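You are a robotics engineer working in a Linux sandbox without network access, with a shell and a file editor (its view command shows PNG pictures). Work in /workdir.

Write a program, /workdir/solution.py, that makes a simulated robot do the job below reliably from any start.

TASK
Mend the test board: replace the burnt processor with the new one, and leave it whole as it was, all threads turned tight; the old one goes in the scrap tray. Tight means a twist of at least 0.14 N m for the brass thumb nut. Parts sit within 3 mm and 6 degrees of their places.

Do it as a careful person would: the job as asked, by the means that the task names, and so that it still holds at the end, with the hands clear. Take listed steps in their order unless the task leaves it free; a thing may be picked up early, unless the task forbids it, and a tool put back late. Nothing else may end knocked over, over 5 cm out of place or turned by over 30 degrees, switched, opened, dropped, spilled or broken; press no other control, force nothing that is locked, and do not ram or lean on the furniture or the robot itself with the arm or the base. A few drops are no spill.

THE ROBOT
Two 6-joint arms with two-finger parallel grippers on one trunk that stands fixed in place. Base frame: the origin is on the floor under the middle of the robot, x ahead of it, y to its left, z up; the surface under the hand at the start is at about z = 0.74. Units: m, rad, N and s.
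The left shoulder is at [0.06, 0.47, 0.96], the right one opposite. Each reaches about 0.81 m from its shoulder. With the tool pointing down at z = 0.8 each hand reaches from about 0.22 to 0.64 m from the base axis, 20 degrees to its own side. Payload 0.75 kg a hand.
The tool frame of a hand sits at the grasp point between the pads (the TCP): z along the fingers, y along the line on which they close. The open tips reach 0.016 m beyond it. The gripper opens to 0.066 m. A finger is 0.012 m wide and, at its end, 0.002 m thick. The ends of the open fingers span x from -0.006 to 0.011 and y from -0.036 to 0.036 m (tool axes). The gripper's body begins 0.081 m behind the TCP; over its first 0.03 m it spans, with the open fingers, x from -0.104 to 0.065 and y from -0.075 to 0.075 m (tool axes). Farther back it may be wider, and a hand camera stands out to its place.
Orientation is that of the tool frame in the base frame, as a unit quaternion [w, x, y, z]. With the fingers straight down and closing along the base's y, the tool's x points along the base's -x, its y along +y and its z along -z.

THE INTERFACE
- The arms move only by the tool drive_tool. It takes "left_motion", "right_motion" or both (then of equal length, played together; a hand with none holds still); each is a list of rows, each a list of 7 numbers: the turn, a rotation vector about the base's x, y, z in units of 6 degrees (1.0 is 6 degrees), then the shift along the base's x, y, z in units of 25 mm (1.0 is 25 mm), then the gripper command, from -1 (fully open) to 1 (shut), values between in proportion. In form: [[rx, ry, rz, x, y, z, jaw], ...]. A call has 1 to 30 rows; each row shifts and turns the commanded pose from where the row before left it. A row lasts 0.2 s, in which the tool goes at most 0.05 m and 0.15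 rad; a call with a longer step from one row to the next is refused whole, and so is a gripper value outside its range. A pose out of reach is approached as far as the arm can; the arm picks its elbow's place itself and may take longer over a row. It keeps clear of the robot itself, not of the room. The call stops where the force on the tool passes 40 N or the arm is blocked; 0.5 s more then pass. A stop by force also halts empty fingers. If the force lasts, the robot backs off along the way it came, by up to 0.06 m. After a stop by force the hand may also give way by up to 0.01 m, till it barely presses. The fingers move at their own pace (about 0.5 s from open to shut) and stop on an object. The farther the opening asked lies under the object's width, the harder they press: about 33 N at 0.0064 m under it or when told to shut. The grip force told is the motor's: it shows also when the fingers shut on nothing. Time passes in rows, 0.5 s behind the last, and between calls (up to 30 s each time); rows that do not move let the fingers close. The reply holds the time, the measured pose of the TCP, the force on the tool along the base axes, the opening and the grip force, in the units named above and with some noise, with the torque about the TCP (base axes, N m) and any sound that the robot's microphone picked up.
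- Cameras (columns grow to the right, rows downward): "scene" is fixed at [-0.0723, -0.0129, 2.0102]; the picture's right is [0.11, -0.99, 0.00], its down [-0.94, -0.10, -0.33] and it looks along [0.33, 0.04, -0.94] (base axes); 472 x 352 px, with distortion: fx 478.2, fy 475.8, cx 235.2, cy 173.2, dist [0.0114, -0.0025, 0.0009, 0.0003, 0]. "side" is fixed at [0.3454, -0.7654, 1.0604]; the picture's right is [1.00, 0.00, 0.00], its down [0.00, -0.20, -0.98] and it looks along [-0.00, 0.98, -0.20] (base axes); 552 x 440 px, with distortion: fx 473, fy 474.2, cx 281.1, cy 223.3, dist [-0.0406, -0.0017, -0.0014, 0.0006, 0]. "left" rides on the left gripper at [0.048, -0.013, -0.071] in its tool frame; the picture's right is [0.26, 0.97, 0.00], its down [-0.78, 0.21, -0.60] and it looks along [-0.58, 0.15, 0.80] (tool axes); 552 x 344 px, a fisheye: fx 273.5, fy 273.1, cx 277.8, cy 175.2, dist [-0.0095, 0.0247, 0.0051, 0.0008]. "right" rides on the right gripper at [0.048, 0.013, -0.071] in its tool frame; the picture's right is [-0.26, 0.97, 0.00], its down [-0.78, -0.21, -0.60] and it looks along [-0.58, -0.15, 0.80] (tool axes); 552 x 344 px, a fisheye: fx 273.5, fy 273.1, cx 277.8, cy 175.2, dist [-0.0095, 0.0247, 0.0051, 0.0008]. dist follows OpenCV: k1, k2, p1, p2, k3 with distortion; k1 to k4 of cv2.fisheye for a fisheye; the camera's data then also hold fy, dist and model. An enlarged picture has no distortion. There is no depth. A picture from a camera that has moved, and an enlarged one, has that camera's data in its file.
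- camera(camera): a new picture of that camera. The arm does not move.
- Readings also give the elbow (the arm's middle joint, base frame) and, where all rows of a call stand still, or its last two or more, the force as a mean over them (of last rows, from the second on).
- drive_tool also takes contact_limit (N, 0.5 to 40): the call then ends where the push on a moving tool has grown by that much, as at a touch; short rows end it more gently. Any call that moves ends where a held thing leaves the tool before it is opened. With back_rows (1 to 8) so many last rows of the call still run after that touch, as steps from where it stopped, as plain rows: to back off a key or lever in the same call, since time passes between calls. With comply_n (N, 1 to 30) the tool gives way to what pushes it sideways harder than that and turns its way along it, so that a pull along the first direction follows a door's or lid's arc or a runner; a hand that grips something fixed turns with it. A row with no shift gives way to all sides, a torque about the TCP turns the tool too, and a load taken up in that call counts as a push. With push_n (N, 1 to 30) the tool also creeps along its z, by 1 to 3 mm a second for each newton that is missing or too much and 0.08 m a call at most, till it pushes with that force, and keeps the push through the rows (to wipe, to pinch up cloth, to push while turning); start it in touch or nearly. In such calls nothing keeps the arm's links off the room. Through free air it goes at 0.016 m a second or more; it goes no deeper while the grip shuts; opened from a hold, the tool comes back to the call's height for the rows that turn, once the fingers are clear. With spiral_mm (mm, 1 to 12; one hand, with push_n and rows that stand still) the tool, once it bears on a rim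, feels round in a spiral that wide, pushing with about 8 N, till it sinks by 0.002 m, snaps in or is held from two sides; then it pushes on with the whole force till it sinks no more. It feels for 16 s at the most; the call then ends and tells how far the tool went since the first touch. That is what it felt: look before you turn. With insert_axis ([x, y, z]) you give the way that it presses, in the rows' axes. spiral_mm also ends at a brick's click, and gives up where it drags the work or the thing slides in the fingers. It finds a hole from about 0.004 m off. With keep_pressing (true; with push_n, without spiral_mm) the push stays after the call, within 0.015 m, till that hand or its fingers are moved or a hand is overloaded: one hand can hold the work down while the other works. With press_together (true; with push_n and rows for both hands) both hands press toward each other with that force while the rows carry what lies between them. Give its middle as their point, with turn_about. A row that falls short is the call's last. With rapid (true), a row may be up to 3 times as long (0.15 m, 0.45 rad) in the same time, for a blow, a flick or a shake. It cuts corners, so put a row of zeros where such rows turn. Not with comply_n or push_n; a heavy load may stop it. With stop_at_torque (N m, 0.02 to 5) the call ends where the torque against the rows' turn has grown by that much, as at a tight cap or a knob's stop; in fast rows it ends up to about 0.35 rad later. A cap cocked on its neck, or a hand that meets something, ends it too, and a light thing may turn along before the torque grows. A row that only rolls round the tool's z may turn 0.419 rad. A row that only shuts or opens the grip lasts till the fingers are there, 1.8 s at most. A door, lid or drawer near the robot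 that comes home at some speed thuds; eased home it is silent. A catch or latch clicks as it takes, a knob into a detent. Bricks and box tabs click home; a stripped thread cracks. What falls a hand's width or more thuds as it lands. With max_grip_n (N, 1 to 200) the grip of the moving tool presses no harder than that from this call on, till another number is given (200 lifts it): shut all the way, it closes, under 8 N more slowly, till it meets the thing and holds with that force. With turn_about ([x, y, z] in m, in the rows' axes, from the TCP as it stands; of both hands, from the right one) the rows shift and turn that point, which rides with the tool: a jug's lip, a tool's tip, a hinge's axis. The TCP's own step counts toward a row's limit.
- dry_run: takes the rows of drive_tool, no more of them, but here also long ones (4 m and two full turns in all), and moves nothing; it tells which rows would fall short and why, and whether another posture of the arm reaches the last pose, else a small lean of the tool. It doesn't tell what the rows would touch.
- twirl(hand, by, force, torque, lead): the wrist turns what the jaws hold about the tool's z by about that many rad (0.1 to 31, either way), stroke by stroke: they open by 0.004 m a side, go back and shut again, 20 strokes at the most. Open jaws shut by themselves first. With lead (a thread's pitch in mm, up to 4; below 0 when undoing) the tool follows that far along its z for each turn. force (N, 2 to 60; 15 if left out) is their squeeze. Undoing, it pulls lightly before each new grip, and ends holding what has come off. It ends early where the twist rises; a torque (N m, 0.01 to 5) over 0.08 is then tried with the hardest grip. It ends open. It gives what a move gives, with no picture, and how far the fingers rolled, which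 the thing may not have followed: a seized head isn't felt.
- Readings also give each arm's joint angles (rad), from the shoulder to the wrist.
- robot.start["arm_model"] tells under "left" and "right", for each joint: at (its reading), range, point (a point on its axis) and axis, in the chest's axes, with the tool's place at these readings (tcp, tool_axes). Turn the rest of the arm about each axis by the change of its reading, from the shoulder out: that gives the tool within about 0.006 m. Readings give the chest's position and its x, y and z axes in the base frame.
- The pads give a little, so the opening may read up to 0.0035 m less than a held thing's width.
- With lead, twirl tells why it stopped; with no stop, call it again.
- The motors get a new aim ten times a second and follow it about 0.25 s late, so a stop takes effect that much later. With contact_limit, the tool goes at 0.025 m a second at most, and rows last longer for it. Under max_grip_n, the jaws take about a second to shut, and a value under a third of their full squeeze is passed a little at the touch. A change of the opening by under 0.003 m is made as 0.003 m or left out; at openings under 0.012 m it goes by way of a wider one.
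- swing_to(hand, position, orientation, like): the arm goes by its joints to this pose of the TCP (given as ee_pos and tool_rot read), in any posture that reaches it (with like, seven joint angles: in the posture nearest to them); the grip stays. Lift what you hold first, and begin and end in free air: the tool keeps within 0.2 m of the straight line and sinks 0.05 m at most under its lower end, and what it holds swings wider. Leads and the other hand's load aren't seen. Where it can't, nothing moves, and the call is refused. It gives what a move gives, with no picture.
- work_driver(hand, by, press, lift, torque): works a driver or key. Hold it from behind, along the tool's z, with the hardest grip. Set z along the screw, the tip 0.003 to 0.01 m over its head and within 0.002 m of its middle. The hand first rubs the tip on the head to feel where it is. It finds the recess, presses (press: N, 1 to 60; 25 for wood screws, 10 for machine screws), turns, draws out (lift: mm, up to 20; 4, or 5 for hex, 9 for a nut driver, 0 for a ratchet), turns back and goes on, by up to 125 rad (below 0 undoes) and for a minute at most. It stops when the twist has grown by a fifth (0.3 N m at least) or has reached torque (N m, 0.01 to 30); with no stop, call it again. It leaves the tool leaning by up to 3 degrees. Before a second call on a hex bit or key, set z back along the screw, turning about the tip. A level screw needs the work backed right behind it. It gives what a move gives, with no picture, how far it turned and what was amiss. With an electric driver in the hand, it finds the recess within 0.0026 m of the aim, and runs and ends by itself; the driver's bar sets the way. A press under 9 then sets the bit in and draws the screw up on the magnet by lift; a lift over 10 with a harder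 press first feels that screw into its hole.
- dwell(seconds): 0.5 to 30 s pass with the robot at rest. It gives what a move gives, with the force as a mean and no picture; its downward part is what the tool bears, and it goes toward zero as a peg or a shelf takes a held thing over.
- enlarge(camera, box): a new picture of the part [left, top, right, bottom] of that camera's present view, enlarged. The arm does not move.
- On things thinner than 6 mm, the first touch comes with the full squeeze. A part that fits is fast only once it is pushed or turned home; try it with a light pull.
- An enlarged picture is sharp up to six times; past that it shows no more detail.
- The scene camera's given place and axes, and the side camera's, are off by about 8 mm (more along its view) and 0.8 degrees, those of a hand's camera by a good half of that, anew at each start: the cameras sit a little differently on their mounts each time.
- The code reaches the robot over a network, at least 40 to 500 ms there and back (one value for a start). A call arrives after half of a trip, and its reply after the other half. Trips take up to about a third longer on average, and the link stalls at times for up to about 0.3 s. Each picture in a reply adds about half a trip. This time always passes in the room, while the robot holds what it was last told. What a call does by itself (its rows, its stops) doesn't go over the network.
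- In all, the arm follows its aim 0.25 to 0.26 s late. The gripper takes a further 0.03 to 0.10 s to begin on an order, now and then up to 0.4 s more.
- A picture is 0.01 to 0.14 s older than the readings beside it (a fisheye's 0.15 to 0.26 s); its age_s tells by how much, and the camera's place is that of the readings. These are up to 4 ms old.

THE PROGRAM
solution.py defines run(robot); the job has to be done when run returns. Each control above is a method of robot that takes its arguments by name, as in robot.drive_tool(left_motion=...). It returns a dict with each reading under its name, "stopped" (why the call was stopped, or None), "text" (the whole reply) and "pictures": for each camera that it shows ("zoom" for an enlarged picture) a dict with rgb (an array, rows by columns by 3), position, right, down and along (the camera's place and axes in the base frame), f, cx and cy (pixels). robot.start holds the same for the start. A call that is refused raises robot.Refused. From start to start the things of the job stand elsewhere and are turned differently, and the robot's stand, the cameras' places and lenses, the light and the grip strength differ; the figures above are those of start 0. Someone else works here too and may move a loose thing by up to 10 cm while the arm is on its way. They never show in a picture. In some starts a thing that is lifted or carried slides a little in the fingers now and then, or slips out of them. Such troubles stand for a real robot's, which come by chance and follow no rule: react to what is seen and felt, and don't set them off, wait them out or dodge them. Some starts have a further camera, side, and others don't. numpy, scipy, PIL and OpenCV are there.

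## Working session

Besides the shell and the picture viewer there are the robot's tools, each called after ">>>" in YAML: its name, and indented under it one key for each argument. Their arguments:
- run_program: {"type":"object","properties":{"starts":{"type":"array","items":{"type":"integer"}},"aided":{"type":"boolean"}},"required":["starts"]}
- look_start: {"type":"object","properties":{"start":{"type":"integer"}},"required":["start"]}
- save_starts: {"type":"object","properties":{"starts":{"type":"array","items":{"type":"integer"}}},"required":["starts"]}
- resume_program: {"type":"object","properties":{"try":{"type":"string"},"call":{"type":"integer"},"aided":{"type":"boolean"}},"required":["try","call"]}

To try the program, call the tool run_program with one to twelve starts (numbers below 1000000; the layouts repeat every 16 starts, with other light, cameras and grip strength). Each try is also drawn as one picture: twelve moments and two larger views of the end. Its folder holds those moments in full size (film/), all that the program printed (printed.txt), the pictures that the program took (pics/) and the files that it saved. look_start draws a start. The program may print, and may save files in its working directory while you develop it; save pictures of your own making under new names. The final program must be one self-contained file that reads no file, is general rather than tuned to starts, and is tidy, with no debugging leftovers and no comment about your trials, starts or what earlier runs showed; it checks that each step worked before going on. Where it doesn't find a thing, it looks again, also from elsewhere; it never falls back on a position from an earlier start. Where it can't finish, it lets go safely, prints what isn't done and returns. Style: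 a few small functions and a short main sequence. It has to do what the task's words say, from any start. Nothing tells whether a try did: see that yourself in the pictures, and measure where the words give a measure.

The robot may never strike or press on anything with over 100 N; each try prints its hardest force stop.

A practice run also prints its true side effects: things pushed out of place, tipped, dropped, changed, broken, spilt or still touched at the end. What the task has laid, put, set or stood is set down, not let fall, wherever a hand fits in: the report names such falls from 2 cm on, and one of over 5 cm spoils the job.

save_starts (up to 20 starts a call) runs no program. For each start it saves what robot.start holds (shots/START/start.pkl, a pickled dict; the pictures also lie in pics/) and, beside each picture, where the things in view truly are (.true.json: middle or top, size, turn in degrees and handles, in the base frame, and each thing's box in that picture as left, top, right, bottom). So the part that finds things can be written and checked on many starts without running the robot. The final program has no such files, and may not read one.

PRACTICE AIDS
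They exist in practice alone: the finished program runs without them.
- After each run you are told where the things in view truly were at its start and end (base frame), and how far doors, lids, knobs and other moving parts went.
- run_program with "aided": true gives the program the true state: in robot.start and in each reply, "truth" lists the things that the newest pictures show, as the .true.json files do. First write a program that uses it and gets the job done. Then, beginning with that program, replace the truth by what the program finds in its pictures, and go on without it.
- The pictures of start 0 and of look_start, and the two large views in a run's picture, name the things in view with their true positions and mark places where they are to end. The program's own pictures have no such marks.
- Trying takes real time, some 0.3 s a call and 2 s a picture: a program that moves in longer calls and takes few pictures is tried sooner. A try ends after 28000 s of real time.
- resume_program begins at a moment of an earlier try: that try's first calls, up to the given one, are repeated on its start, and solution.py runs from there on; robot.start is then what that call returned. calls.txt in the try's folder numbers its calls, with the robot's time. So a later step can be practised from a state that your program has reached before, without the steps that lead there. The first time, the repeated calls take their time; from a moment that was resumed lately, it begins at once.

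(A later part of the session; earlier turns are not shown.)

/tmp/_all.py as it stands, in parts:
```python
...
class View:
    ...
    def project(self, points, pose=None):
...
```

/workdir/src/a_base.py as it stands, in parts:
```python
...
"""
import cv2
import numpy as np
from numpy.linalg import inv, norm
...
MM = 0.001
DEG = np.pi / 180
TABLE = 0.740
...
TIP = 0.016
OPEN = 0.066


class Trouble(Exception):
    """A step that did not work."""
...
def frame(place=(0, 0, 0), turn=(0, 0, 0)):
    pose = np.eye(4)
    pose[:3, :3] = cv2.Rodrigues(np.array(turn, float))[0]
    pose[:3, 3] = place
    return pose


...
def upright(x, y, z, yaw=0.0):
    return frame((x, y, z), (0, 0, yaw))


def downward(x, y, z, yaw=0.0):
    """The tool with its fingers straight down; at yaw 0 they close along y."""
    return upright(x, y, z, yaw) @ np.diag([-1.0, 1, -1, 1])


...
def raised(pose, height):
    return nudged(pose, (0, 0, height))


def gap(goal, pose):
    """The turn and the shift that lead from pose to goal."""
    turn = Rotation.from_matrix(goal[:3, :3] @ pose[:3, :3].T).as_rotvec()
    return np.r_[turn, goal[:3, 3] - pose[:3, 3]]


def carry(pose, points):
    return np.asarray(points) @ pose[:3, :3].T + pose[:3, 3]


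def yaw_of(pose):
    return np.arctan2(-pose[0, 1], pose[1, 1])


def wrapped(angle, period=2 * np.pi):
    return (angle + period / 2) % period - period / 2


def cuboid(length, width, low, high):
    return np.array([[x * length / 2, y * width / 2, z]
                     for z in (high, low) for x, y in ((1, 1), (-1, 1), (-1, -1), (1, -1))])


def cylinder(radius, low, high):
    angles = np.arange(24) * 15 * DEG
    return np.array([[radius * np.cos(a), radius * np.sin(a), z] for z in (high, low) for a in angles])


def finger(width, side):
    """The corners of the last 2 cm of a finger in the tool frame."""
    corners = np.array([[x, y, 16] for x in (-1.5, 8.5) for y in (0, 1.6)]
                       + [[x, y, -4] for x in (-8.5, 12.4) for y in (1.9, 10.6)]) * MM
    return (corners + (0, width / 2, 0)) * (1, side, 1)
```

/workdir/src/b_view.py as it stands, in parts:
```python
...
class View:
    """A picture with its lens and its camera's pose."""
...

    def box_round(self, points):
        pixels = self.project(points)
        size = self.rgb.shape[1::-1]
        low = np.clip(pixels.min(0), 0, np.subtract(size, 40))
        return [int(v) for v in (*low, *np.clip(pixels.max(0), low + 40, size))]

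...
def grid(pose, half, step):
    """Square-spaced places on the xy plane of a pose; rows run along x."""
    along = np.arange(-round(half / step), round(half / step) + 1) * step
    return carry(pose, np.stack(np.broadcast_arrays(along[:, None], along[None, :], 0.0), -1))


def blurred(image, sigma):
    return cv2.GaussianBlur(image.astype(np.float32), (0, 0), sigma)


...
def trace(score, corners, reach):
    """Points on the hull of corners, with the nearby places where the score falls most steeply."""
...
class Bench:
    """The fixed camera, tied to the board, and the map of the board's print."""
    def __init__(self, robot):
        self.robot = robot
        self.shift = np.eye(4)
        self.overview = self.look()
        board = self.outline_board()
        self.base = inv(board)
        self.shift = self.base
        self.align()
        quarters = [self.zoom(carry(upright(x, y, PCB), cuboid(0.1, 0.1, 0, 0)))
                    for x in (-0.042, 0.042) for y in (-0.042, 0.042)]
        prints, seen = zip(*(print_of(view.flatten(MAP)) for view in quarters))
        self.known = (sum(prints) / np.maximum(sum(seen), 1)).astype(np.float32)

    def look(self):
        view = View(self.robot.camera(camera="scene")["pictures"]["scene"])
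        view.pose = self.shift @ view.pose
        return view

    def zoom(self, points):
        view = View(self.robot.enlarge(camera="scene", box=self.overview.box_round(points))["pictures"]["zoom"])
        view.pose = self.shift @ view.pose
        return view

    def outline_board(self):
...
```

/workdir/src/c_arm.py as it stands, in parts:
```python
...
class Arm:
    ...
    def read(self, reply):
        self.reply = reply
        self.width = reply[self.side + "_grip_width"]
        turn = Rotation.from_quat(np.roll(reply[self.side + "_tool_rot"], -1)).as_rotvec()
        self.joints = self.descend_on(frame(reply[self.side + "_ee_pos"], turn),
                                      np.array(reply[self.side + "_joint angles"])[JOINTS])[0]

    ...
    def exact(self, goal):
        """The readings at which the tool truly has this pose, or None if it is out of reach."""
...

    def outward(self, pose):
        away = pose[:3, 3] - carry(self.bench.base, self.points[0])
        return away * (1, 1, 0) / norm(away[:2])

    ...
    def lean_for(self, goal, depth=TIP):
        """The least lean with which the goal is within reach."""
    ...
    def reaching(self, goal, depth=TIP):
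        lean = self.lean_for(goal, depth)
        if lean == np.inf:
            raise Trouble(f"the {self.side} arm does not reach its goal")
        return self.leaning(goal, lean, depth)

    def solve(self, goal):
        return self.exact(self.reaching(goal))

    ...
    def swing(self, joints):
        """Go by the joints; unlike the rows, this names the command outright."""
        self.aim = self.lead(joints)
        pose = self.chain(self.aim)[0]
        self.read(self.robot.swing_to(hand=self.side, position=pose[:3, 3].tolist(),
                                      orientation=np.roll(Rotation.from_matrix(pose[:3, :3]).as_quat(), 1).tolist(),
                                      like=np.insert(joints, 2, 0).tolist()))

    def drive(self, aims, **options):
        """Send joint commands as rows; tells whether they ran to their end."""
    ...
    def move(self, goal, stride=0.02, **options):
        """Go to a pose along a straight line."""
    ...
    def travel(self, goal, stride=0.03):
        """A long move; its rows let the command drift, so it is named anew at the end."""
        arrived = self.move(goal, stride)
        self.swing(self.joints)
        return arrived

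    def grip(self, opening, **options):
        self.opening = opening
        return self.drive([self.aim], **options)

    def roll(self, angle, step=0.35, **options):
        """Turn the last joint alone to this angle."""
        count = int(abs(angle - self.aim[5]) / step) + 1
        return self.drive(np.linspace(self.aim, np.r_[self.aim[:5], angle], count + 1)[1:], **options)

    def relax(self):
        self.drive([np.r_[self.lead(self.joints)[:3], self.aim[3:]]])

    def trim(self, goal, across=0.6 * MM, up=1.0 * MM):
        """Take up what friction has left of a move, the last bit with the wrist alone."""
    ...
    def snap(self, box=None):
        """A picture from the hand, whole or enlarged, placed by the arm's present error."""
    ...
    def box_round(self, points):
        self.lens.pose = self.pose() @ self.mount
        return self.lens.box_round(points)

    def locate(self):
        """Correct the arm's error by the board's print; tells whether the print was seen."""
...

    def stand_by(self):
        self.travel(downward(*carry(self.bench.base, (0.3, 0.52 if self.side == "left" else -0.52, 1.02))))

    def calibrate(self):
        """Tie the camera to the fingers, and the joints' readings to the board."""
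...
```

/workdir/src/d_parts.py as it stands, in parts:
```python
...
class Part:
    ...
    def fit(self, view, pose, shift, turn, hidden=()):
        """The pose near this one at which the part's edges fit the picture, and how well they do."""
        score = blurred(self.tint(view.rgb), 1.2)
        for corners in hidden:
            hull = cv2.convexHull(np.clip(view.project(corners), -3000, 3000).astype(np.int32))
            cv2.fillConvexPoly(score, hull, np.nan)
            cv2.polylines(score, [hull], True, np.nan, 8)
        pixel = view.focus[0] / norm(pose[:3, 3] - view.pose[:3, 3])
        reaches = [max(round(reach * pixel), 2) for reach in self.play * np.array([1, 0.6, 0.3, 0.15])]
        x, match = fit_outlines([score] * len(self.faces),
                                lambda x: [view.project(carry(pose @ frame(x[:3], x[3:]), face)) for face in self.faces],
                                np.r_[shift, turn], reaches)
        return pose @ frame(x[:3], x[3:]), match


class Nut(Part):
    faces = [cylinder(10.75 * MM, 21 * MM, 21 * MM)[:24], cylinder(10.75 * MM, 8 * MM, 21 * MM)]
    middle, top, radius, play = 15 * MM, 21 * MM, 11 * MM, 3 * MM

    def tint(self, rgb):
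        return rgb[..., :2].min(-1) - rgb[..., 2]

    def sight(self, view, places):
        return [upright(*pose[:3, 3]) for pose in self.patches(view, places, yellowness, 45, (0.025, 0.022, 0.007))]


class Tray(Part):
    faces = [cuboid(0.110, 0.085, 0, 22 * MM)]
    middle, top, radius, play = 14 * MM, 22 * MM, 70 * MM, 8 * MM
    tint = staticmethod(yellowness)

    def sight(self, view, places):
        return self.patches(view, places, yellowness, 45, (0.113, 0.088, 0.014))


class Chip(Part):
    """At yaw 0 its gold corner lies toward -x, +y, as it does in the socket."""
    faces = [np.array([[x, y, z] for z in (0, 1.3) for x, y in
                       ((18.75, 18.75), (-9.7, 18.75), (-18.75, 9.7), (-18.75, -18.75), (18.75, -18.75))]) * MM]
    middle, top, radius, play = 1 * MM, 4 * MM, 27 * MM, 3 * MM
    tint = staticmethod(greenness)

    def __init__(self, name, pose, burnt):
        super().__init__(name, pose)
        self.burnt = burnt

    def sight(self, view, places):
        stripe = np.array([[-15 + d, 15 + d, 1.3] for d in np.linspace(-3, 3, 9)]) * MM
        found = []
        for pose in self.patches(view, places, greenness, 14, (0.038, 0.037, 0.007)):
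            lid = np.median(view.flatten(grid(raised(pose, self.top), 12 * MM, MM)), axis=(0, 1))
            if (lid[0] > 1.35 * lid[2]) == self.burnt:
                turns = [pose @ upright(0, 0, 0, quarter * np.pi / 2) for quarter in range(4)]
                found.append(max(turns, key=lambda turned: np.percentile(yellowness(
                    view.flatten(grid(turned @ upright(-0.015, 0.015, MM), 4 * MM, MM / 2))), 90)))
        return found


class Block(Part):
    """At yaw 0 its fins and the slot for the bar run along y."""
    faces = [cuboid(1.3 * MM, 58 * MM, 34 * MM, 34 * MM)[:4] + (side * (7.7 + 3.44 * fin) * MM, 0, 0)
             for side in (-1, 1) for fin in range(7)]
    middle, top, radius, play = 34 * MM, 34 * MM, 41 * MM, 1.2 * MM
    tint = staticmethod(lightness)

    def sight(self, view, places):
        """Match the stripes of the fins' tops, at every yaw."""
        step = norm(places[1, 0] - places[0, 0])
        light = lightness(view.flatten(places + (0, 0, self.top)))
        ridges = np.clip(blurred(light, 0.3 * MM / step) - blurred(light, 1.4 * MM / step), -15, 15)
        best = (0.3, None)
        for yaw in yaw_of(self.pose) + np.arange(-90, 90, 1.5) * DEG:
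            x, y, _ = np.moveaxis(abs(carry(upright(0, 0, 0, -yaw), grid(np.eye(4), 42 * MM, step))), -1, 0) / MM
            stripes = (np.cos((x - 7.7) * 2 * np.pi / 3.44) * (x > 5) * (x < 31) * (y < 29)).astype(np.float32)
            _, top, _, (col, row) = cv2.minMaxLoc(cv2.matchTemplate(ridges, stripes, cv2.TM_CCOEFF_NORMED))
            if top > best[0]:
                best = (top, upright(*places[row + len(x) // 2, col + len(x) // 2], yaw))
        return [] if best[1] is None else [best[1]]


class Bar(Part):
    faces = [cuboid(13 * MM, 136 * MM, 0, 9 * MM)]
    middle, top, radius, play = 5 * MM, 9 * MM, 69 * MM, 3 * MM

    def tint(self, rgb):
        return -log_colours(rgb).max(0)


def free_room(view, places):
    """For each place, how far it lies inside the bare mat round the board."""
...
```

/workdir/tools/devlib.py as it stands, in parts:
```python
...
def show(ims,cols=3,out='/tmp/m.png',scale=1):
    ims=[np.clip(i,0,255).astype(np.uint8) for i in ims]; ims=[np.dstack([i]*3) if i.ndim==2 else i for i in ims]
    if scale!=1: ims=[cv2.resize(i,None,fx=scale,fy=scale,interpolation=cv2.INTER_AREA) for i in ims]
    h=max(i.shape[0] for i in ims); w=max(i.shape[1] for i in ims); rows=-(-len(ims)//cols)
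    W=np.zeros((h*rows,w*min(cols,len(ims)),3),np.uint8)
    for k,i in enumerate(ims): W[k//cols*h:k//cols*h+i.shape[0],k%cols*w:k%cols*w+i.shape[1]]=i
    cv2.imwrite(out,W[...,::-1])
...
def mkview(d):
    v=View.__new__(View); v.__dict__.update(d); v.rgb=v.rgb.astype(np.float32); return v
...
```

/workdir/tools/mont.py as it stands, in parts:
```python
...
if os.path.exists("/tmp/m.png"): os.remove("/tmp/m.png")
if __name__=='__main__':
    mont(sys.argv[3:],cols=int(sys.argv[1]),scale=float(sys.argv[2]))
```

View /tmp/m.png

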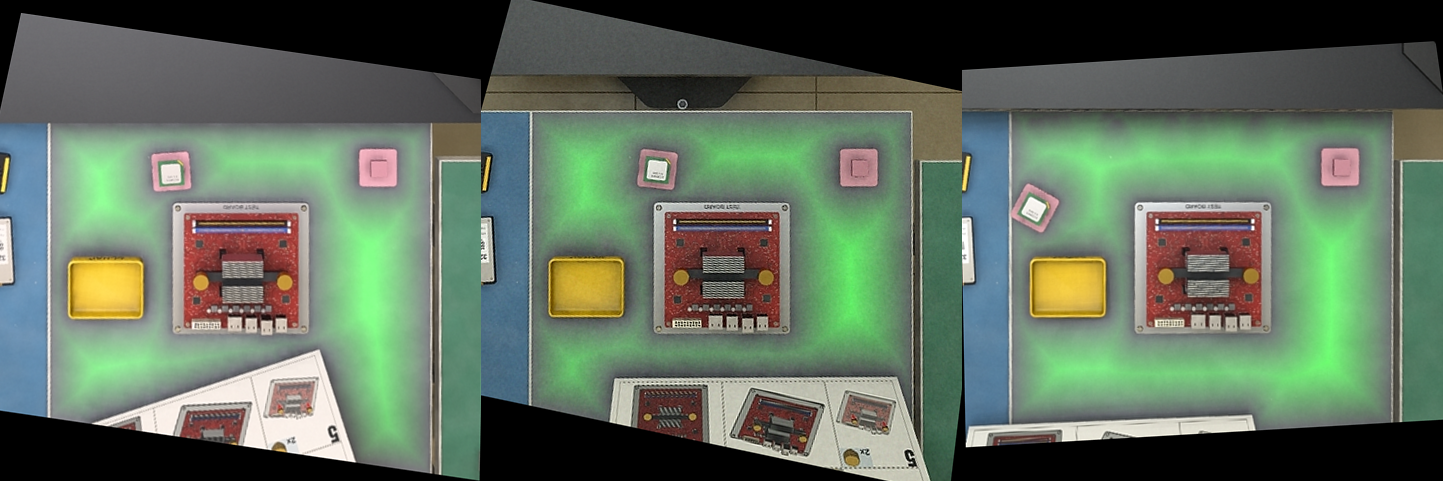

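```bash
cd /workdir && python3 - <<'E'
s=open('src/a_base.py').read()
s=s[:s.index("def finger(")]+'''def finger(width, side, length=0.02):
    """The corners of the end of a finger in the tool frame."""
    tip = np.array([[x, y, 16] for x in (-1.5, 8.5) for y in (0, 1.6)]) * MM
    back = np.array([[x, y, -4] for x in (-8.5, 12.4) for y in (1.9, 10.6)]) * MM
    return (np.r_[tip, tip + (back - tip) * length / 0.02] + (0, width / 2, 0)) * (1, side, 1)


'''
s=s.replace('''def gap(goal''','''def at_height(pose, height):
    return raised(pose, height - pose[2, 3])


def apart(one, other):
    """How far two poses lie apart, seen from above."""
    return norm(one[:2, 3] - other[:2, 3])


def tilt_of(pose):
    return np.arcsin(min(norm(pose[:2, 2]), 1))


def gap(goal''')
s=s.replace("OPEN = 0.066\n","OPEN = 0.066\nSTROKE = 2.9\n")
open('src/a_base.py','w').write(s)
s=open('src/d_parts.py').read()
s=s.replace('''    middle, top, radius, play = 15 * MM, 21 * MM, 11 * MM, 3 * MM
''','''    foot = cylinder(5.5 * MM, 0, 0)
    middle, top, radius, play = 15 * MM, 21 * MM, 11 * MM, 3 * MM
    grips = [downward(0, 0, 26 * MM, quarter * np.pi / 2) for quarter in range(4)]
    width, opening, squeeze = 20.5 * MM, 36 * MM, 200
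''').replace('''    middle, top, radius, play = 1 * MM, 4 * MM, 27 * MM, 3 * MM
''','''    foot = cuboid(37.5 * MM, 37.5 * MM, 0, 0)
    middle, top, radius, play = 1 * MM, 4 * MM, 27 * MM, 3 * MM
    grips = [downward(0, 0, TIP, yaw) @ frame((-3 * MM, 0, 0)) for yaw in (0, np.pi)]
    width, opening, squeeze = 37 * MM, 42.5 * MM, 18
''').replace('''    middle, top, radius, play = 34 * MM, 34 * MM, 41 * MM, 1.2 * MM
''','''    foot = cuboid(58 * MM, 58 * MM, 0, 0)
    middle, top, radius, play = 34 * MM, 34 * MM, 41 * MM, 1.2 * MM
    grips = [downward(0, 0, 32 * MM, yaw) @ frame((-2.5 * MM, 0, 0)) for yaw in (-np.pi / 2, np.pi / 2)]
    width, opening, squeeze = 57.4 * MM, OPEN, 200
''')
open('src/d_parts.py','w').write(s)
E
cat > src/e_hand.py <<'E'
# ---------------------------------------------------------------- handling

HOVER = 0.86
CARRYING = 0.790
STUD_TOP = 0.784
STUDS = [upright(0, 0.06, 0.778), upright(0, -0.06, 0.778)]
SOCKET = upright(0, 0, 0.759)
SEAT = upright(0, 0, 0.763)
TRAY_FLOOR = 0.744


class Hand(Arm):
    """An arm that takes parts and sets them down; hold is the held part's pose in the tool frame."""
    part = hold = None

    def view_of(self, part, pose, margin):
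        return self.snap(self.box_round(carry(pose, cylinder(part.radius + margin, 0, part.top))))

    def fingers(self):
        return [carry(self.pose(), finger(self.width, side, 0.06)) for side in (-1, 1)]

    def examine(self, part, pose, shift=(2, 2, 2), turn=(1, 1, 3)):
        """The part's pose, measured where it should be within so many mm and degrees."""
        pose, match = part.fit(self.view_of(part, pose, 6 * MM), pose,
                               np.multiply(shift, MM), np.multiply(turn, DEG), self.fingers())
        if match < 0.5:
            raise Trouble(f"the {part.name} is not as it should be")
        return pose

    def spot(self, part):
        """Measure the part from above, if it lies near its last place."""
        places = grid(upright(*part.pose[:3, 3]), part.radius + 0.03, 0.4 * MM)
        seen = part.sight(self.view_of(part, part.pose, 0.025), places)
        if not seen:
            raise Trouble(f"the {part.name} is not at its last place")
        part.pose = level(self.examine(part, min(seen, key=lambda pose: apart(pose, part.pose)), (4, 4, 8), (2, 2, 3)))

    def rise(self):
        if self.pose()[2, 3] < HOVER - 0.01:
            self.move(at_height(self.pose(), HOVER), 0.015)

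    def hover(self, goal):
        self.rise()
        self.travel(at_height(goal, HOVER))
        self.locate()

    def rolled(self, goal, angle, depth=TIP):
        """The goal within reach, with the last joint at this angle."""
        return self.pose(np.r_[self.exact(self.reaching(goal, depth))[:5], angle])

    def easiest_grip(self, part, target):
        return min(part.grips, key=lambda grip: sum(self.solve(pose @ grip)[5] ** 2 for pose in (part.pose, target)))

    def surround(self, part, grasp):
        """Bring the open fingers round a part; grasp() gives the tool's pose for the part's latest one."""
        self.opening = part.opening
        self.hover(grasp())
        self.spot(part)
        above = part.top - (part.grips[0][2, 3] - TIP) + 5 * MM
        self.travel(at_height(grasp(), max(grasp()[2, 3] + above + 0.02, CARRYING + TIP + 0.01)))
        self.move(raised(grasp(), above), 0.008)
        self.locate()
        part.pose = level(self.examine(part, part.pose))
        self.trim(raised(grasp(), above))
        self.lower(grasp(), part.sink, part.name)

    def lower(self, goal, press, name):
        self.move(raised(goal, -press), 0.003)
        if self.pose()[2, 3] > goal[2, 3] + 1.6 * MM:
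            raise Trouble(f"something is in the way of the {name}")

    def close_on(self, part):
        self.grip(0.0, max_grip_n=part.squeeze)
        if abs(self.width - part.width) > 2.5 * MM:
            raise Trouble(f"the fingers missed the {part.name}")

    def pick(self, part, target):
        self.surround(part, lambda: self.reaching(part.pose @ self.easiest_grip(part, target)))
        self.close_on(part)
        self.part, self.hold = part, inv(self.pose()) @ part.pose

    def resting(self, pose, height):
        """The tool's pose that holds the part over this pose, with the lowest of part and fingers at this height."""
        goal = self.reaching(at_height(pose, height) @ inv(self.hold), self.hold[2, 3])
        lowest = np.r_[carry(self.hold, self.part.foot), finger(self.width, 1), finger(self.width, -1)]
        return raised(goal, height - carry(goal, lowest)[:, 2].min())

    def check_hold(self):
        """Make sure that the part is still held, and measure how it lies in the fingers."""
        part = self.part
        part.pose = self.pose() @ self.hold
        if abs(self.width - part.width) > 3.5 * MM:
            self.part = None
            raise Trouble(f"the {part.name} slipped from the fingers")
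        self.hold = inv(self.pose()) @ self.examine(part, part.pose, (3, 3, 3), (2, 4, 2))

    def carry_to(self, target, height=CARRYING):
        here = self.pose() @ self.hold
        self.move(raised(self.pose(), height - here[2, 3]), 0.006)
        self.check_hold()
        self.travel(self.resting(target, height), 0.015)
        self.locate()
        self.check_hold()

    def line_up(self, target, height):
        """Hold the part exactly over the target, at this height."""
        self.move(self.resting(target, height), 0.006)
        self.locate()
        self.check_hold()
        self.trim(self.resting(target, height))

    def set_down(self, target):
        self.lower(self.resting(target, target[2, 3]), 3.5 * MM, self.part.name)
        self.part.pose = target
        self.let_go()

    def let_go(self):
        self.relax()
        self.grip(self.part.opening)
        self.part = None
        self.move(raised(self.pose(), 0.02), 0.005)

    def lifts(self):
        """Pull lightly; tells whether the held nut comes along."""
        before, aim = self.pose(), self.aim
        self.move(raised(before, 4.5 * MM))
        if self.pose()[2, 3] > before[2, 3] + 2.2 * MM:
            return True
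        self.drive([aim])
        return False

    def regrip(self, nut, angle):
        """Let go of a nut on its stud, roll back to this angle and take it again."""
        self.relax()
        self.grip(nut.opening)
        self.roll(angle)
        self.swing(self.joints)
        self.locate()
        self.trim(self.rolled(nut.pose @ nut.grips[0], angle, 0.012), 0.8 * MM, 2 * MM)
        self.relax()
        self.close_on(nut)

    def unscrew(self, nut, stud):
        self.surround(nut, lambda: self.rolled(at_height(stud, nut.pose[2, 3]) @ nut.grips[0], -STROKE, 0.012))
        self.relax()
        self.close_on(nut)
        for _ in range(14):
            nut.pose = at_height(stud, min(nut.pose[2, 3] + 0.9 * MM, STUD_TOP))
            self.roll(STROKE, 0.2)
            hold = inv(self.pose()) @ nut.pose
            if self.lifts():
                self.part, self.hold = nut, hold
                return
            self.regrip(nut, -STROKE)
        raise Trouble(f"the {nut.name} does not come off")

    def start_thread(self, stud):
        """Press the held nut on its stud and turn until it has caught."""
        nut = self.part
        self.roll(STROKE)
        self.swing(self.joints)
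        for _ in range(3):
            self.locate()
            self.check_hold()
            place = upright(*stud[:3, 3], yaw_of(self.pose() @ self.hold))
            self.trim(self.resting(place, STUD_TOP + 4 * MM))
            self.move(self.resting(place, STUD_TOP - 5 * MM), 0.002)
            self.roll(-STROKE, 0.2)
            if not self.lifts():
                self.part, nut.pose = None, at_height(stud, STUD_TOP - MM)
                return
            self.move(raised(self.pose(), 4 * MM))
            self.roll(STROKE)
        raise Trouble(f"the {nut.name} does not catch its thread")

    def tighten(self, nut):
        firm = 0
        for _ in range(12):
            self.regrip(nut, STROKE)
            for angle in np.linspace(STROKE, -STROKE, 13)[1:]:
                self.roll(angle, 0.17)
                twist = self.joints[5] - self.aim[5]
                firm = firm + 1 if twist > 0.03 else 0
                if firm >= 5:
                    self.part = nut
                    return self.let_go()
            nut.pose = at_height(nut.pose, max(nut.pose[2, 3] - 0.9 * MM, STUDS[0][2, 3]))
        raise Trouble(f"the {nut.name} does not get tight")


def level(pose):
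    """The pose without its tilt, if that is too small to be real."""
    return upright(*pose[:3, 3], yaw_of(pose)) if tilt_of(pose) < 4 * DEG else pose


E
cat > src/f_job.py <<'E'
# ---------------------------------------------------------------- the job

TILES = [upright(x, y, TABLE) for y in (-0.2, 0, 0.2, -0.4) for x in (-0.13, 0.03)]
MAT = grid(upright(-0.04, 0, TABLE), 0.36, 1.5 * MM)


class Job:
    def __init__(self, robot):
        self.bench = Bench(robot)
        self.hands = [Hand(robot, side, self.bench) for side in ("left", "right")]
        self.nuts = [Nut(name, stud) for name, stud in zip(("left nut", "right nut"), STUDS)]
        self.block = Block("finned block", SEAT)
        self.burnt = Chip("burnt processor", SOCKET, burnt=True)
        self.fresh = Chip("new processor", TILES[0], burnt=False)
        self.tray = Tray("scrap tray", TILES[1])

    def take_stock(self):
        for hand in self.hands:
            hand.swing(hand.solve(hand.resting_place()))
        self.bench.map_board()
        self.find(self.fresh)
        self.find(self.tray)
        self.block_place = self.free_place(self.block, [self.nearest_hand(SEAT)], (0, 0.2))

    def clear_view(self):
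        for hand in self.hands:
            if apart(hand.pose(), hand.resting_place()) > 0.03:
                hand.rise()
                hand.travel(hand.resting_place())

    def nearest_hand(self, pose):
        return min(self.hands, key=lambda hand: hand.distance(pose[:3, 3]))

    def use(self, hand):
        if not hand.ready:
            hand.calibrate()
        return hand

    def find(self, part):
        """Look for a part at its last place, then all over the bench."""
        self.clear_view()
        others = [nut.pose for nut in self.nuts if isinstance(part, Nut) and nut is not part]
        for count, tile in enumerate([part.pose, at_height(part.pose, TABLE), *TILES]):
            places = grid(upright(*tile[:3, 3]), 0.14, 0.5 * MM)
            seen = [pose for pose in part.sight(self.bench.zoom(places[::560, ::560].reshape(-1, 3)), places)
                    if pose[0, 3] < 0.15 and all(apart(pose, other) > 0.018 for other in others)]
            pose = min(seen, key=lambda pose: apart(pose, part.pose), default=None)
            if seen and (count or apart(pose, part.pose) < 6 * MM):
                part.pose = pose
                return
        raise Trouble(f"the {part.name} is nowhere to be seen")

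    def free_place(self, part, hands, near, clear_of=None):
        """A place on the bare mat for a part, within reach of these hands."""
        self.clear_view()
        room = free_room(self.bench.zoom(MAT[::480, ::480].reshape(-1, 3)), MAT)
        if clear_of is not None:
            room = np.minimum(room, norm((MAT - clear_of[:3, 3]) * (1, 0.6, 0), axis=-1) - 0.045)
        outline = part.outline
        margin = np.min([np.roll(room, -np.rint(point / (1.5 * MM)).astype(int), (0, 1)) for point in outline], 0)
        beyond = np.max([hand.distance(MAT) for hand in hands], 0) - 0.585
        worth = np.minimum(margin, 0.03) - 0.04 * norm(MAT[..., :2] - near, axis=-1) - 0.5 * np.maximum(beyond, 0)
        worth[(margin < 0.008) | (beyond > 0.035) | (MAT[..., 0] > 0.02)] = -np.inf
        if worth.max() == -np.inf:
            raise Trouble(f"there is no room for the {part.name}")
        return upright(*MAT.reshape(-1, 3)[worth.argmax()])

    def park(self, hand, place, height=CARRYING):
        hand.carry_to(place, height)
        hand.move(hand.resting(place, place[2, 3] + 6 * MM), 0.008)
        hand.check_hold()
        hand.set_down(place)

    def hand_over(self, part, taker):
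        """Have the other hand lay a part on the mat where this one reaches it."""
        giver, = (hand for hand in self.hands if hand is not taker)
        place = self.free_place(part, self.hands, part.pose[:2, 3])
        outward = taker.outward(place)
        if isinstance(part, Chip):
            place = place @ upright(0, 0, 0, np.arctan2(outward[1], outward[0]))
        self.use(giver).pick(part, place)
        self.park(giver, place)
        self.find(part)

    def fetch(self, part, hand, target):
        self.find(part)
        if hand.lean_for(part.pose @ part.grips[0]) > 3 * DEG and self.nearest_hand(part.pose) is not hand:
            self.hand_over(part, hand)
        self.use(hand).pick(part, target)

    def take_off_nut(self, nut, stud):
        hand = self.nearest_hand(stud)
        place = self.free_place(nut, [hand], (-0.12, 0.14 if hand.side == "left" else -0.14), self.block_place)
        self.use(hand).unscrew(nut, stud)
        self.park(hand, place, 0.803)

    def take_off_block(self):
        hand = self.nearest_hand(SEAT)
        place = self.free_place(self.block, [hand], self.block_place[:2, 3])
        self.use(hand).pick(self.block, place)
        self.park(hand, place)

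    def scrap_chip(self):
        self.find(self.tray)
        hand = self.nearest_hand(self.burnt.pose)
        if hand.distance(self.tray.pose[:3, 3]) > 0.675:
            hand = self.nearest_hand(self.tray.pose)

        def place():
            yaw = wrapped(yaw_of(self.tray.pose) + np.pi / 2, np.pi)
            return upright(*self.tray.pose[:2, 3], TRAY_FLOOR, yaw)

        self.fetch(self.burnt, hand, place())
        hand.carry_to(place())
        self.tray.pose = hand.examine(self.tray, self.tray.pose, (6, 6, 3), (1, 1, 3))
        self.park(hand, place())
        self.find(self.burnt)
        if apart(self.burnt.pose, self.tray.pose) > 0.03:
            raise Trouble("the burnt processor is not in the tray")

    def fit_chip(self):
        hand = self.nearest_hand(SOCKET)
        self.fetch(self.fresh, hand, SOCKET)
        hand.carry_to(SOCKET)
        hand.line_up(SOCKET, SOCKET[2, 3] + 6 * MM)
        hand.set_down(SOCKET)
        hand.locate()
        self.fresh.pose = hand.examine(self.fresh, SOCKET, (2, 2, 2), (4, 4, 3))

    def fit_block(self):
        hand = self.nearest_hand(SEAT)
        self.fetch(self.block, hand, SEAT)
        hand.carry_to(SEAT)
        hand.line_up(SEAT, SEAT[2, 3] + 20 * MM)
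        hand.set_down(SEAT)
        hand.locate()
        self.block.pose = hand.examine(self.block, SEAT)

    def fit_nut(self, nut, stud):
        hand = self.nearest_hand(stud)
        self.fetch(nut, hand, stud)
        hand.carry_to(stud, 0.803)
        hand.start_thread(stud)
        hand.tighten(nut)

    def steps(self):
        return [self.take_stock,
                lambda: self.take_off_nut(self.nuts[0], STUDS[0]),
                lambda: self.take_off_nut(self.nuts[1], STUDS[1]),
                self.take_off_block, self.scrap_chip, self.fit_chip, self.fit_block,
                lambda: self.fit_nut(self.nuts[0], STUDS[0]),
                lambda: self.fit_nut(self.nuts[1], STUDS[1]), self.clear_view]


def run(robot):
    job = Job(robot)
    for step in job.steps():
        step()
E
python3 - <<'E'
s=open('/workdir/src/d_parts.py').read()
s=s.replace("width, opening, squeeze = 20.5 * MM, 36 * MM, 200","outline = np.array([[0.0, 0.0]])\n    width, opening, squeeze, sink = 20.5 * MM, 36 * MM, 200, 0")
s=s.replace("width, opening, squeeze = 37 * MM, 42.5 * MM, 18","outline = foot[:4, :2] * 0.7\n    width, opening, squeeze, sink = 37 * MM, 42.5 * MM, 18, 1.5 * MM")
s=s.replace("width, opening, squeeze = 57.4 * MM, OPEN, 200","outline = np.r_[foot[:4, :2], [[0, 0.06], [0, -0.06], [0, 0]]]\n    width, opening, squeeze, sink = 57.4 * MM, OPEN, 200, 0")
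open('/workdir/src/d_parts.py','w').write(s)
s=open('/workdir/src/b_view.py').read()
s=s.replace("""        self.shift = np.eye(4)
        self.overview = self.look()
        board = self.outline_board()
        self.base = inv(board)
        self.shift = self.base
""","""        self.base = self.shift = np.eye(4)

    def map_board(self):
        self.shift = np.eye(4)
        self.overview = self.look()
        self.base = self.shift = inv(self.outline_board())
""")
open('/workdir/src/b_view.py','w').write(s)
s=open('/workdir/src/c_arm.py').read()
s=s.replace("""    def stand_by(self):
        self.travel(downward(*carry(self.bench.base, (0.3, 0.52 if self.side == "left" else -0.52, 1.02))))
""","""    def resting_place(self):
        return self.bench.base @ downward(0.3, 0.52 if self.side == "left" else -0.52, 1.02)
""").replace("""    def outward(self, pose):""","""    def distance(self, places):
        return norm((places - carry(self.bench.base, self.points[0]))[..., :2], axis=-1)

    def outward(self, pose):""")
open('/workdir/src/c_arm.py','w').write(s)
E
cat > src/z_dev.py <<'E'


# ======== DEV ONLY
import pickle, time, traceback, functools
np.set_printoptions(precision=1, suppress=True, linewidth=200)
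LOG = []; TR = open('trace.txt', 'w'); VIEWS = []; R = [None]
def tr(*a): print(f'{R[0].n:4d}', *a, file=TR, flush=True)
class Spy:
    def __init__(s, robot):
        s._r = robot; s.start = robot.start; s.Refused = robot.Refused; s.n = 0; s.truth = {}; R[0] = s; s.note(robot.start)
    def note(s, r):
        for i, t in enumerate(r.get('truth') or []):
            if 'centre' in t: s.truth.setdefault(t['name'], []); s.truth[t['name']] = [u for u in r['truth'] if u['name'] == t['name']]
    def __getattr__(s, name):
        def call(**kw):
            r = getattr(s._r, name)(**kw); s.n += 1; s.note(r)
            extra = [f'{k}={v}' for k, v in r.items() if k not in ('text', 'truth', 'pictures', 'time', 'taken', 'stopped') and not k.startswith(('left_', 'right_', 'chest', 'left joints', 'right joints')) and 'times' not in k and not k.startswith(('stops so', 'stopped in'))]
            if r.get('stopped') or extra: tr(f'   !! [{name}] {str(r.get("stopped"))[:90]}', *extra)
            LOG.append((s.n, name, kw, {k: v for k, v in r.items() if k != 'pictures'}))
            return r
        return call
def pp(p): return f'{(p[:3,3]-(0,0,TABLE))/MM} y{yaw_of(p)/DEG:.1f} t{tilt_of(p)/DEG:.1f}'
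def true_of(name):
    T = R[0].truth; key = {'left nut': 'brass thumb nut', 'right nut': 'brass thumb nut', 'finned block': 'finned aluminium block', 'bar': 'black clamp bar'}.get(name, name)
    if key not in T or not ORIGIN: return ''
    return ' T:' + ' '.join(f"({(t['centre'][0]-ORIGIN[0])/MM:.0f},{(t['centre'][1]-ORIGIN[1])/MM:.0f},{(t['foot_top_z'][0]-TABLE)/MM:.0f} y{t['yaw']+90:.0f} t{t['tilt']})" for t in T[key])
ORIGIN = []
def wrap(cls, name, after):
    f = getattr(cls, name)
    @functools.wraps(f)
    def g(self, *a, **k):
        try: r = f(self, *a, **k)
        except Trouble as t: tr(f'   xx {name}: {t}'); raise
        txt = after(self, r, *a, **k)
        if txt: tr(f'{name}:', txt)
        return r
    setattr(cls, name, g)
def st(h): return f'{h.side[0]} {pp(h.pose())} F{np.array(h.reply[h.side + "_force"])} w{h.width/MM:.1f} g{h.reply[h.side + "_grasp_force"]}'
def _fit(s, r, view, pose, *a):
    VIEWS.append(dict(n=R[0].n, name=s.name, view={**view.__dict__, 'rgb': view.rgb.astype(np.uint8)}, guess=pose, args=a, pose=r[0], match=r[1]))
    return f'{s.name} {pp(r[0])} d{gap(r[0], pose)[3:]/MM} m{r[1]:.2f}' + true_of(s.name)
wrap(Part, 'fit', _fit)
wrap(Arm, 'locate', lambda s, r: None if r else 'FAILED')
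wrap(Arm, 'trim', lambda s, r, *a: None if r else f'missed {gap(s.pose(), a[0])[3:]/MM}')
wrap(Arm, 'calibrate', lambda s, r: f'{s.side} {s.error[:6]/DEG} {s.error[6:12]/MM}')
wrap(Arm, 'roll', lambda s, r, *a, **k: f'q{s.joints[5]:.2f} lag {(s.joints[5]-s.aim[5])*1000:.0f} T{s.reply[s.side + "_torque"][2]} z{(s.pose()[2,3]-TABLE)/MM:.1f} w{s.width/MM:.1f}' if s.opening == 0 else None)
wrap(Hand, 'lower', lambda s, r, goal, *a: st(s) + f' off {gap(s.pose(), goal)[3:]/MM}')
wrap(Hand, 'close_on', lambda s, r, *a: st(s))
wrap(Hand, 'lifts', lambda s, r: f'{r} ' + st(s))
wrap(Hand, 'check_hold', lambda s, r: f'{s.hold[:3,3]/MM} tilt {s.hold[:2,2]/DEG}')
wrap(Job, 'find', lambda s, r, p: f'{p.name} {pp(p.pose)}' + true_of(p.name))
wrap(Job, 'free_place', lambda s, r, p, *a: f'{p.name} {pp(r)}')
def save_state(job, k):
    import copy
    def strip(o): return {k: v for k, v in o.__dict__.items() if k != 'robot'}
    class P(pickle.Pickler):
        def persistent_id(s, o): return 'robot' if o is R[0] else None
        def reducer_override(s, o):
            if type(o).__name__ in CLASSES: return (dict, ((('__c', type(o).__name__),),), None, None, iter(o.__dict__.items()))
            return NotImplemented
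    P(open(f's{k}.pkl', 'wb')).dump(dict(job=job, origin=list(ORIGIN), n=R[0].n))
CLASSES = ('Job', 'Hand', 'Bench', 'View', 'Nut', 'Block', 'Chip', 'Tray', 'Bar')
def load_state(path):
    class U(pickle.Unpickler):
        def persistent_load(s, i): return R[0]
    d = U(open(path, 'rb')).load(); made = {}
    def build(o):
        if isinstance(o, list): return [build(v) for v in o]
        if isinstance(o, dict) and '__c' in o:
            if id(o) not in made:
                c = globals()[o['__c']]; made[id(o)] = x = c.__new__(c); x.__dict__.update({k: build(v) for k, v in o.items() if k != '__c'})
            return made[id(o)]
        return o
    ORIGIN[:] = d['origin']; R[0].n = d['n']; return build(d['job'])
def side_look(bench, p, half=0.05, start=0):
    v = View(pickle.load(open('/workdir/shots/%d/start.pkl' % start, 'rb'))['pictures']['side']); v.pose = bench.base @ v.pose
    R[0].enlarge(camera='side', box=v.box_round(np.array(p) + cuboid(2*half, 0, -half*.8, half*.8)))
real_run = run
def run(robot):
    robot = Spy(robot)
    if 'finned aluminium block' in robot.truth and robot.start['time'] < 1: ORIGIN[:] = robot.truth['finned aluminium block'][0]['centre']
    try: experiment(robot)
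    except Exception as e: tr(traceback.format_exc()); print('FAILED', repr(e)[:200])
    finally: pickle.dump(LOG, open('log.pkl', 'wb')); pickle.dump(VIEWS, open('views.pkl', 'wb'))
E
cat > exp/full.py <<'E'
RESUME = None
def experiment(robot):
    job, first = (load_state(RESUME[0]), RESUME[1]) if RESUME else (Job(robot), 0)
    for k, step in list(enumerate(job.steps()))[first:]:
        if k: save_state(job, k)
        tr(f'==== step {k}'); step()
    print('DONE')
E
cat > tools/build.sh <<'E'
#!/bin/bash
# build.sh [exp file [run step]]
cd /workdir; cat src/[a-y]_*.py > solution.py
if [ -n "$1" ]; then cat src/z_dev.py "$1" >> solution.py; fi
if [ -n "$2" ]; then echo "RESUME = ('/workdir/runs/$2/s$3.pkl', $3)" >> solution.py; grep "==== step $3" runs/$2/trace.txt; fi
python3 -m py_compile solution.py
E
tools/build.sh exp/full.py
```

```text
(no output)
```

>>> run_program:
  starts: [0]
  aided: true

```text
start 0: the program ran to its end; ended at 44 s after 34 calls; force stops 0; side effects: none; picture: runs/026_start0/film.png
truly, at the start (base frame, m): new processor middle [0.267, 0.008, 0.755], turned -86.0 degrees; finned aluminium block middle [0.412, 0.112, 0.78], turned -90.0 degrees; black clamp bar middle [0.412, 0.112, 0.773], turned -90.0 degrees; brass thumb nut middle [0.412, 0.172, 0.788], turned -90.0 degrees; brass thumb nut middle [0.412, 0.052, 0.788], turned -90.0 degrees; rig scrap top [0.437, -0.088, 0.744], turned -90.0 degrees; pink chip rest middle [0.262, 0.317, 0.746], turned -90.0 degrees; pink chip rest middle [0.267, 0.008, 0.746], turned -86.0 degrees; scrap tray middle [0.437, -0.088, 0.751], turned -90.0 degrees; swab tube middle [0.315, 0.507, 0.781], turned -90.0 degrees; black blower middle [0.267, -0.265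, 0.745], turned -98.0 degrees; disk caddy middle [0.387, -0.263, 0.745], turned -87.0 degrees; test board leaflet middle [0.689, 0.059, 0.873], turned -72.0 degrees; green swab lid middle [0.315, 0.563, 0.748], turned -90.0 degrees; yellow dusting brush middle [0.315, 0.62, 0.785], turned -90.0 degrees
truly, at the end (base frame, m): new processor middle [0.267, 0.008, 0.755], turned -86.0 degrees; finned aluminium block middle [0.412, 0.112, 0.78], turned -90.0 degrees; black clamp bar middle [0.412, 0.112, 0.773], turned -90.0 degrees; brass thumb nut middle [0.412, 0.172, 0.788], turned -90.0 degrees; brass thumb nut middle [0.412, 0.052, 0.788], turned -90.0 degrees; rig scrap top [0.437, -0.088, 0.744], turned -90.0 degrees; pink chip rest middle [0.262, 0.317, 0.746], turned -90.0 degrees; pink chip rest middle [0.267, 0.008, 0.746], turned -86.0 degrees; scrap tray middle [0.437, -0.088, 0.751], turned -90.0 degrees; blue main board middle [0.327, -0.41, 0.748], turned -88.0 degrees; test board leaflet middle [0.689, 0.059, 0.873], turned -72.0 degrees; swab tube middle [0.315, 0.507, 0.781], turned -90.0 degrees; pink cooler rest middle [0.497, -0.36, 0.748], turned -90.0 degrees; black blower middle [0.267, -0.265, 0.745], turned -98.0 degrees; disk caddy middle [0.387, -0.263, 0.745], turned -87.0 degrees; copper heat pipe middle [0.497, -0.358, 0.753], turned -90.0 degrees
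FAILED Trouble('the left nut is not as it should be')
```

```bash
cd /workdir && grep -v '^ *File\|^    [a-z~^]\|^      ' runs/026_start0/trace.txt; cat > tools/fits.py <<'E'
# fits.py run idx... : draw fits
import sys
exec(open('/workdir/tools/devlib.py').read())
CL={'left nut':Nut,'right nut':Nut,'finned block':Block,'scrap tray':Tray,'bar':Bar}
def draw(e,pose=None,size=400):
    v=mkview(e['view']); im=np.ascontiguousarray(v.rgb.astype(np.uint8)); c=CL.get(e['name'],Chip)
    for p,col in ((e['guess'],(0,128,255)),(e['pose'] if pose is None else pose,(255,0,255))):
        for f in c.faces: cv2.polylines(im,[cv2.convexHull((v.project(carry(p,f))*8).astype(np.int32))],True,col,1,cv2.LINE_AA,3)
    for h in e['args'][2]: cv2.polylines(im,[cv2.convexHull(np.clip(v.project(h),-3000,3000).astype(np.int32))],True,(0,255,0),1)
    im=cv2.resize(im,None,fx=size/max(im.shape),fy=size/max(im.shape),interpolation=cv2.INTER_AREA); cv2.putText(im,f"{e['n']} m{e['match']:.2f}",(3,14),0,.5,(0,255,0)); return im
if __name__=='__main__':
    V=pickle.load(open(glob.glob(f'/workdir/runs/{sys.argv[1]}*/views.pkl')[0],'rb'))
    sel=[V[i] if i<0 else min(V,key=lambda e:abs(e['n']-i)) for i in map(int,sys.argv[2:])]
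    show([draw(e) for e in sel],4)
E
python3 tools/fits.py 026 -2 -1
```

```text
   0 ==== step 0
  10 find: new processor [-141.1 -103.4    0. ] y4.1 t0.0 T:(-145,-104,13 y4 t0)
  11 find: scrap tray [  25.5 -200.5    0. ] y-90.0 t0.0 T:(25,-200,0 y0 t0)
  12 free_place: finned block [  0.5 193.5   0. ] y-0.0 t0.0
  12 ==== step 1
  13 free_place: left nut [-119.5  139.5    0. ] y-0.0 t0.0
  28 calibrate: left [ 0.1  0.1 -0.2 -0.2 -2.6  3.4] [-11.5  -3.6  -0.9  -0.1   0.1   0. ]
  34 fit: left nut [-0.4 59.8 37.7] y-0.2 t0.5 d[ 0.1 -0.7 -0.3] m0.32 T:(0,60,38 y0 t0) (0,-60,38 y0 t0)
  34 Traceback (most recent call last):
<run_path>.Trouble: the left nut is not as it should be
Traceback (most recent call last):
  File "/workdir/tools/fits.py", line 13, in <module>
    sel=[V[i] if i<0 else min(V,key=lambda e:abs(e['n']-i)) for i in map(int,sys.argv[2:])]
         ~^^^
IndexError: list index out of range
```

View /tmp/m.png

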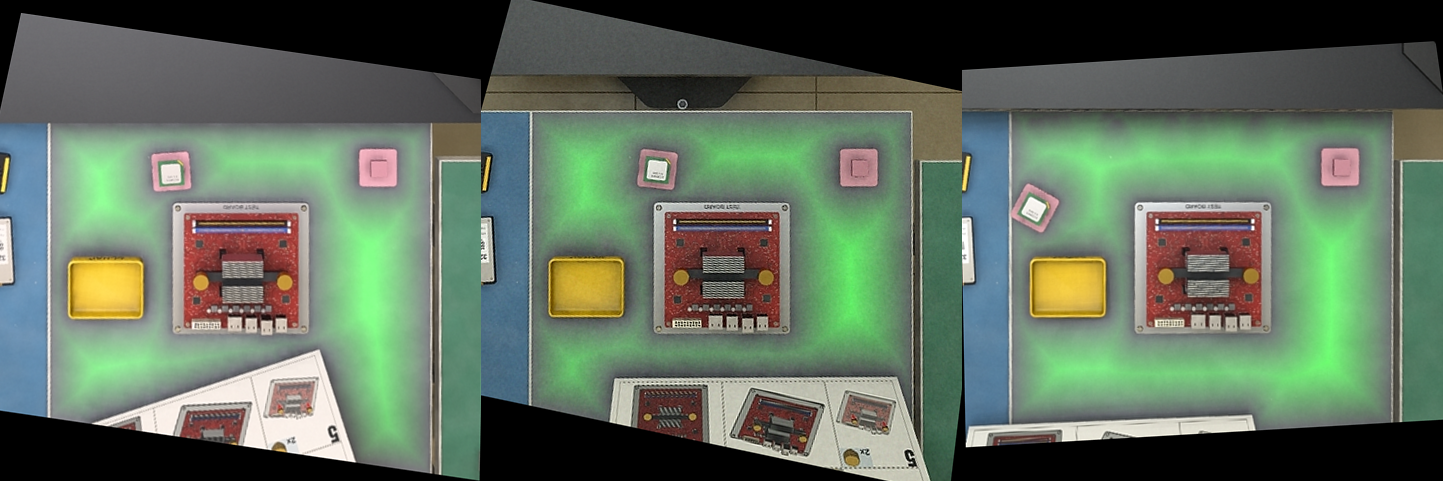

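```bash
cd /workdir && python3 - <<'E'
s=open('/workdir/src/b_view.py').read()
s=s.replace("""    def box_round(self, points):""","""    def scaled(self, factor):
        view = copy(self)
        view.rgb = cv2.resize(self.rgb, None, fx=factor, fy=factor, interpolation=cv2.INTER_AREA)
        view.focus, view.centre = self.focus * factor, (self.centre + 0.5) * factor - 0.5
        return view

    def box_round(self, points):""")
open('/workdir/src/b_view.py','w').write(s)
s=open('/workdir/src/a_base.py').read()
s=s.replace("import cv2\n","from copy import copy\n\nimport cv2\n")
open('/workdir/src/a_base.py','w').write(s)
s=open('/workdir/src/d_parts.py').read()
s=s.replace("""        score = blurred(self.tint(view.rgb), 1.2)
""","""        view = view.scaled(norm(pose[:3, 3] - view.pose[:3, 3]) / view.focus[0] / self.grain)
        score = blurred(self.tint(view.rgb), 1.0)
""").replace("""        pixel = view.focus[0] / norm(pose[:3, 3] - view.pose[:3, 3])
        reaches = [max(round(reach * pixel), 2) for reach in self.play * np.array([1, 0.6, 0.3, 0.15])]
""","").replace("np.r_[shift, turn], reaches)","np.r_[shift, turn], self.reaches)").replace("np.nan, 8)","np.nan, 6)")
s=s.replace("middle, top, radius, play = 15 * MM, 21 * MM, 11 * MM, 3 * MM","middle, top, radius = 15 * MM, 21 * MM, 11 * MM\n    grain, reaches = 0.25 * MM, (12, 7, 4, 2)")
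s=s.replace("middle, top, radius, play = 14 * MM, 22 * MM, 70 * MM, 8 * MM","middle, top, radius = 14 * MM, 22 * MM, 70 * MM\n    grain, reaches = 0.8 * MM, (12, 7, 4, 2)")
s=s.replace("middle, top, radius, play = 1 * MM, 4 * MM, 27 * MM, 3 * MM","middle, top, radius = 1 * MM, 4 * MM, 27 * MM\n    grain, reaches = 0.18 * MM, (18, 10, 5, 2)")
s=s.replace("middle, top, radius, play = 34 * MM, 34 * MM, 41 * MM, 1.2 * MM","middle, top, radius = 34 * MM, 34 * MM, 41 * MM\n    grain, reaches = 0.22 * MM, (5, 3, 2)")
s=s.replace("middle, top, radius, play = 5 * MM, 9 * MM, 69 * MM, 3 * MM","middle, top, radius = 5 * MM, 9 * MM, 69 * MM\n    grain, reaches = 0.35 * MM, (12, 7, 4, 2)")
open('/workdir/src/d_parts.py','w').write(s)
E
cat > tools/t.sh <<'E'
#!/bin/bash
# t.sh run [from step] : trace without rolls
cat /workdir/runs/$1*/trace.txt | grep -v '^ *File\|^    [a-z~^]\|^      [ a-z~^]' | sed -n "/==== step ${2:-0}/,/==== step ${3:-99}/p" | grep -v "${4:-roll:}"
E
chmod +x tools/t.sh; tools/build.sh exp/full.py
```

```text
(no output)
```

>>> run_program:
  starts: [0]
  aided: true

```text
start 0: the program ran to its end; ended at 440 s after 301 calls; force stops 0; side effects: none; picture: runs/027_start0/film.png
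truly, at the start (base frame, m): new processor middle [0.267, 0.008, 0.755], turned -86.0 degrees; finned aluminium block middle [0.412, 0.112, 0.78], turned -90.0 degrees; black clamp bar middle [0.412, 0.112, 0.773], turned -90.0 degrees; brass thumb nut middle [0.412, 0.172, 0.788], turned -90.0 degrees; brass thumb nut middle [0.412, 0.052, 0.788], turned -90.0 degrees; rig scrap top [0.437, -0.088, 0.744], turned -90.0 degrees; pink chip rest middle [0.262, 0.317, 0.746], turned -90.0 degrees; pink chip rest middle [0.267, 0.008, 0.746], turned -86.0 degrees; scrap tray middle [0.437, -0.088, 0.751], turned -90.0 degrees; swab tube middle [0.315, 0.507, 0.781], turned -90.0 degrees; black blower middle [0.267, -0.265, 0.745], turned -98.0 degrees; disk caddy middle [0.387, -0.263, 0.745], turned -87.0 degrees; test board leaflet middle [0.689, 0.059, 0.873], turned -72.0 degrees; green swab lid middle [0.315, 0.563, 0.748], turned -90.0 degrees; yellow dusting brush middle [0.315, 0.62, 0.785], turned -90.0 degrees
truly, at the end (base frame, m): new processor middle [0.267, 0.008, 0.755], turned -86.0 degrees; finned aluminium block middle [0.413, 0.305, 0.757], turned -90.0 degrees; black clamp bar middle [0.413, 0.305, 0.75], turned -90.0 degrees; brass thumb nut middle [0.294, 0.252, 0.75], turned 58.0 degrees; brass thumb nut middle [0.256, 0.246, 0.75], turned 76.0 degrees; burnt processor middle [0.412, 0.112, 0.761], turned -90.0 degrees; rig scrap top [0.437, -0.088, 0.744], turned -90.0 degrees; pink chip rest middle [0.267, 0.008, 0.746], turned -86.0 degrees; scrap tray middle [0.437, -0.088, 0.751], turned -90.0 degrees; pink chip rest middle [0.262, 0.317, 0.746], turned -90.0 degrees; test board leaflet middle [0.689, 0.059, 0.873], turned -72.0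 degrees; blue main board middle [0.327, -0.41, 0.748], turned -88.0 degrees; pink cooler rest middle [0.497, -0.36, 0.748], turned -90.0 degrees; black blower middle [0.267, -0.265, 0.745], turned -98.0 degrees; disk caddy middle [0.387, -0.263, 0.745], turned -87.0 degrees; copper heat pipe middle [0.497, -0.358, 0.753], turned -90.0 degrees
FAILED Trouble('the burnt processor slipped from the fingers')
```

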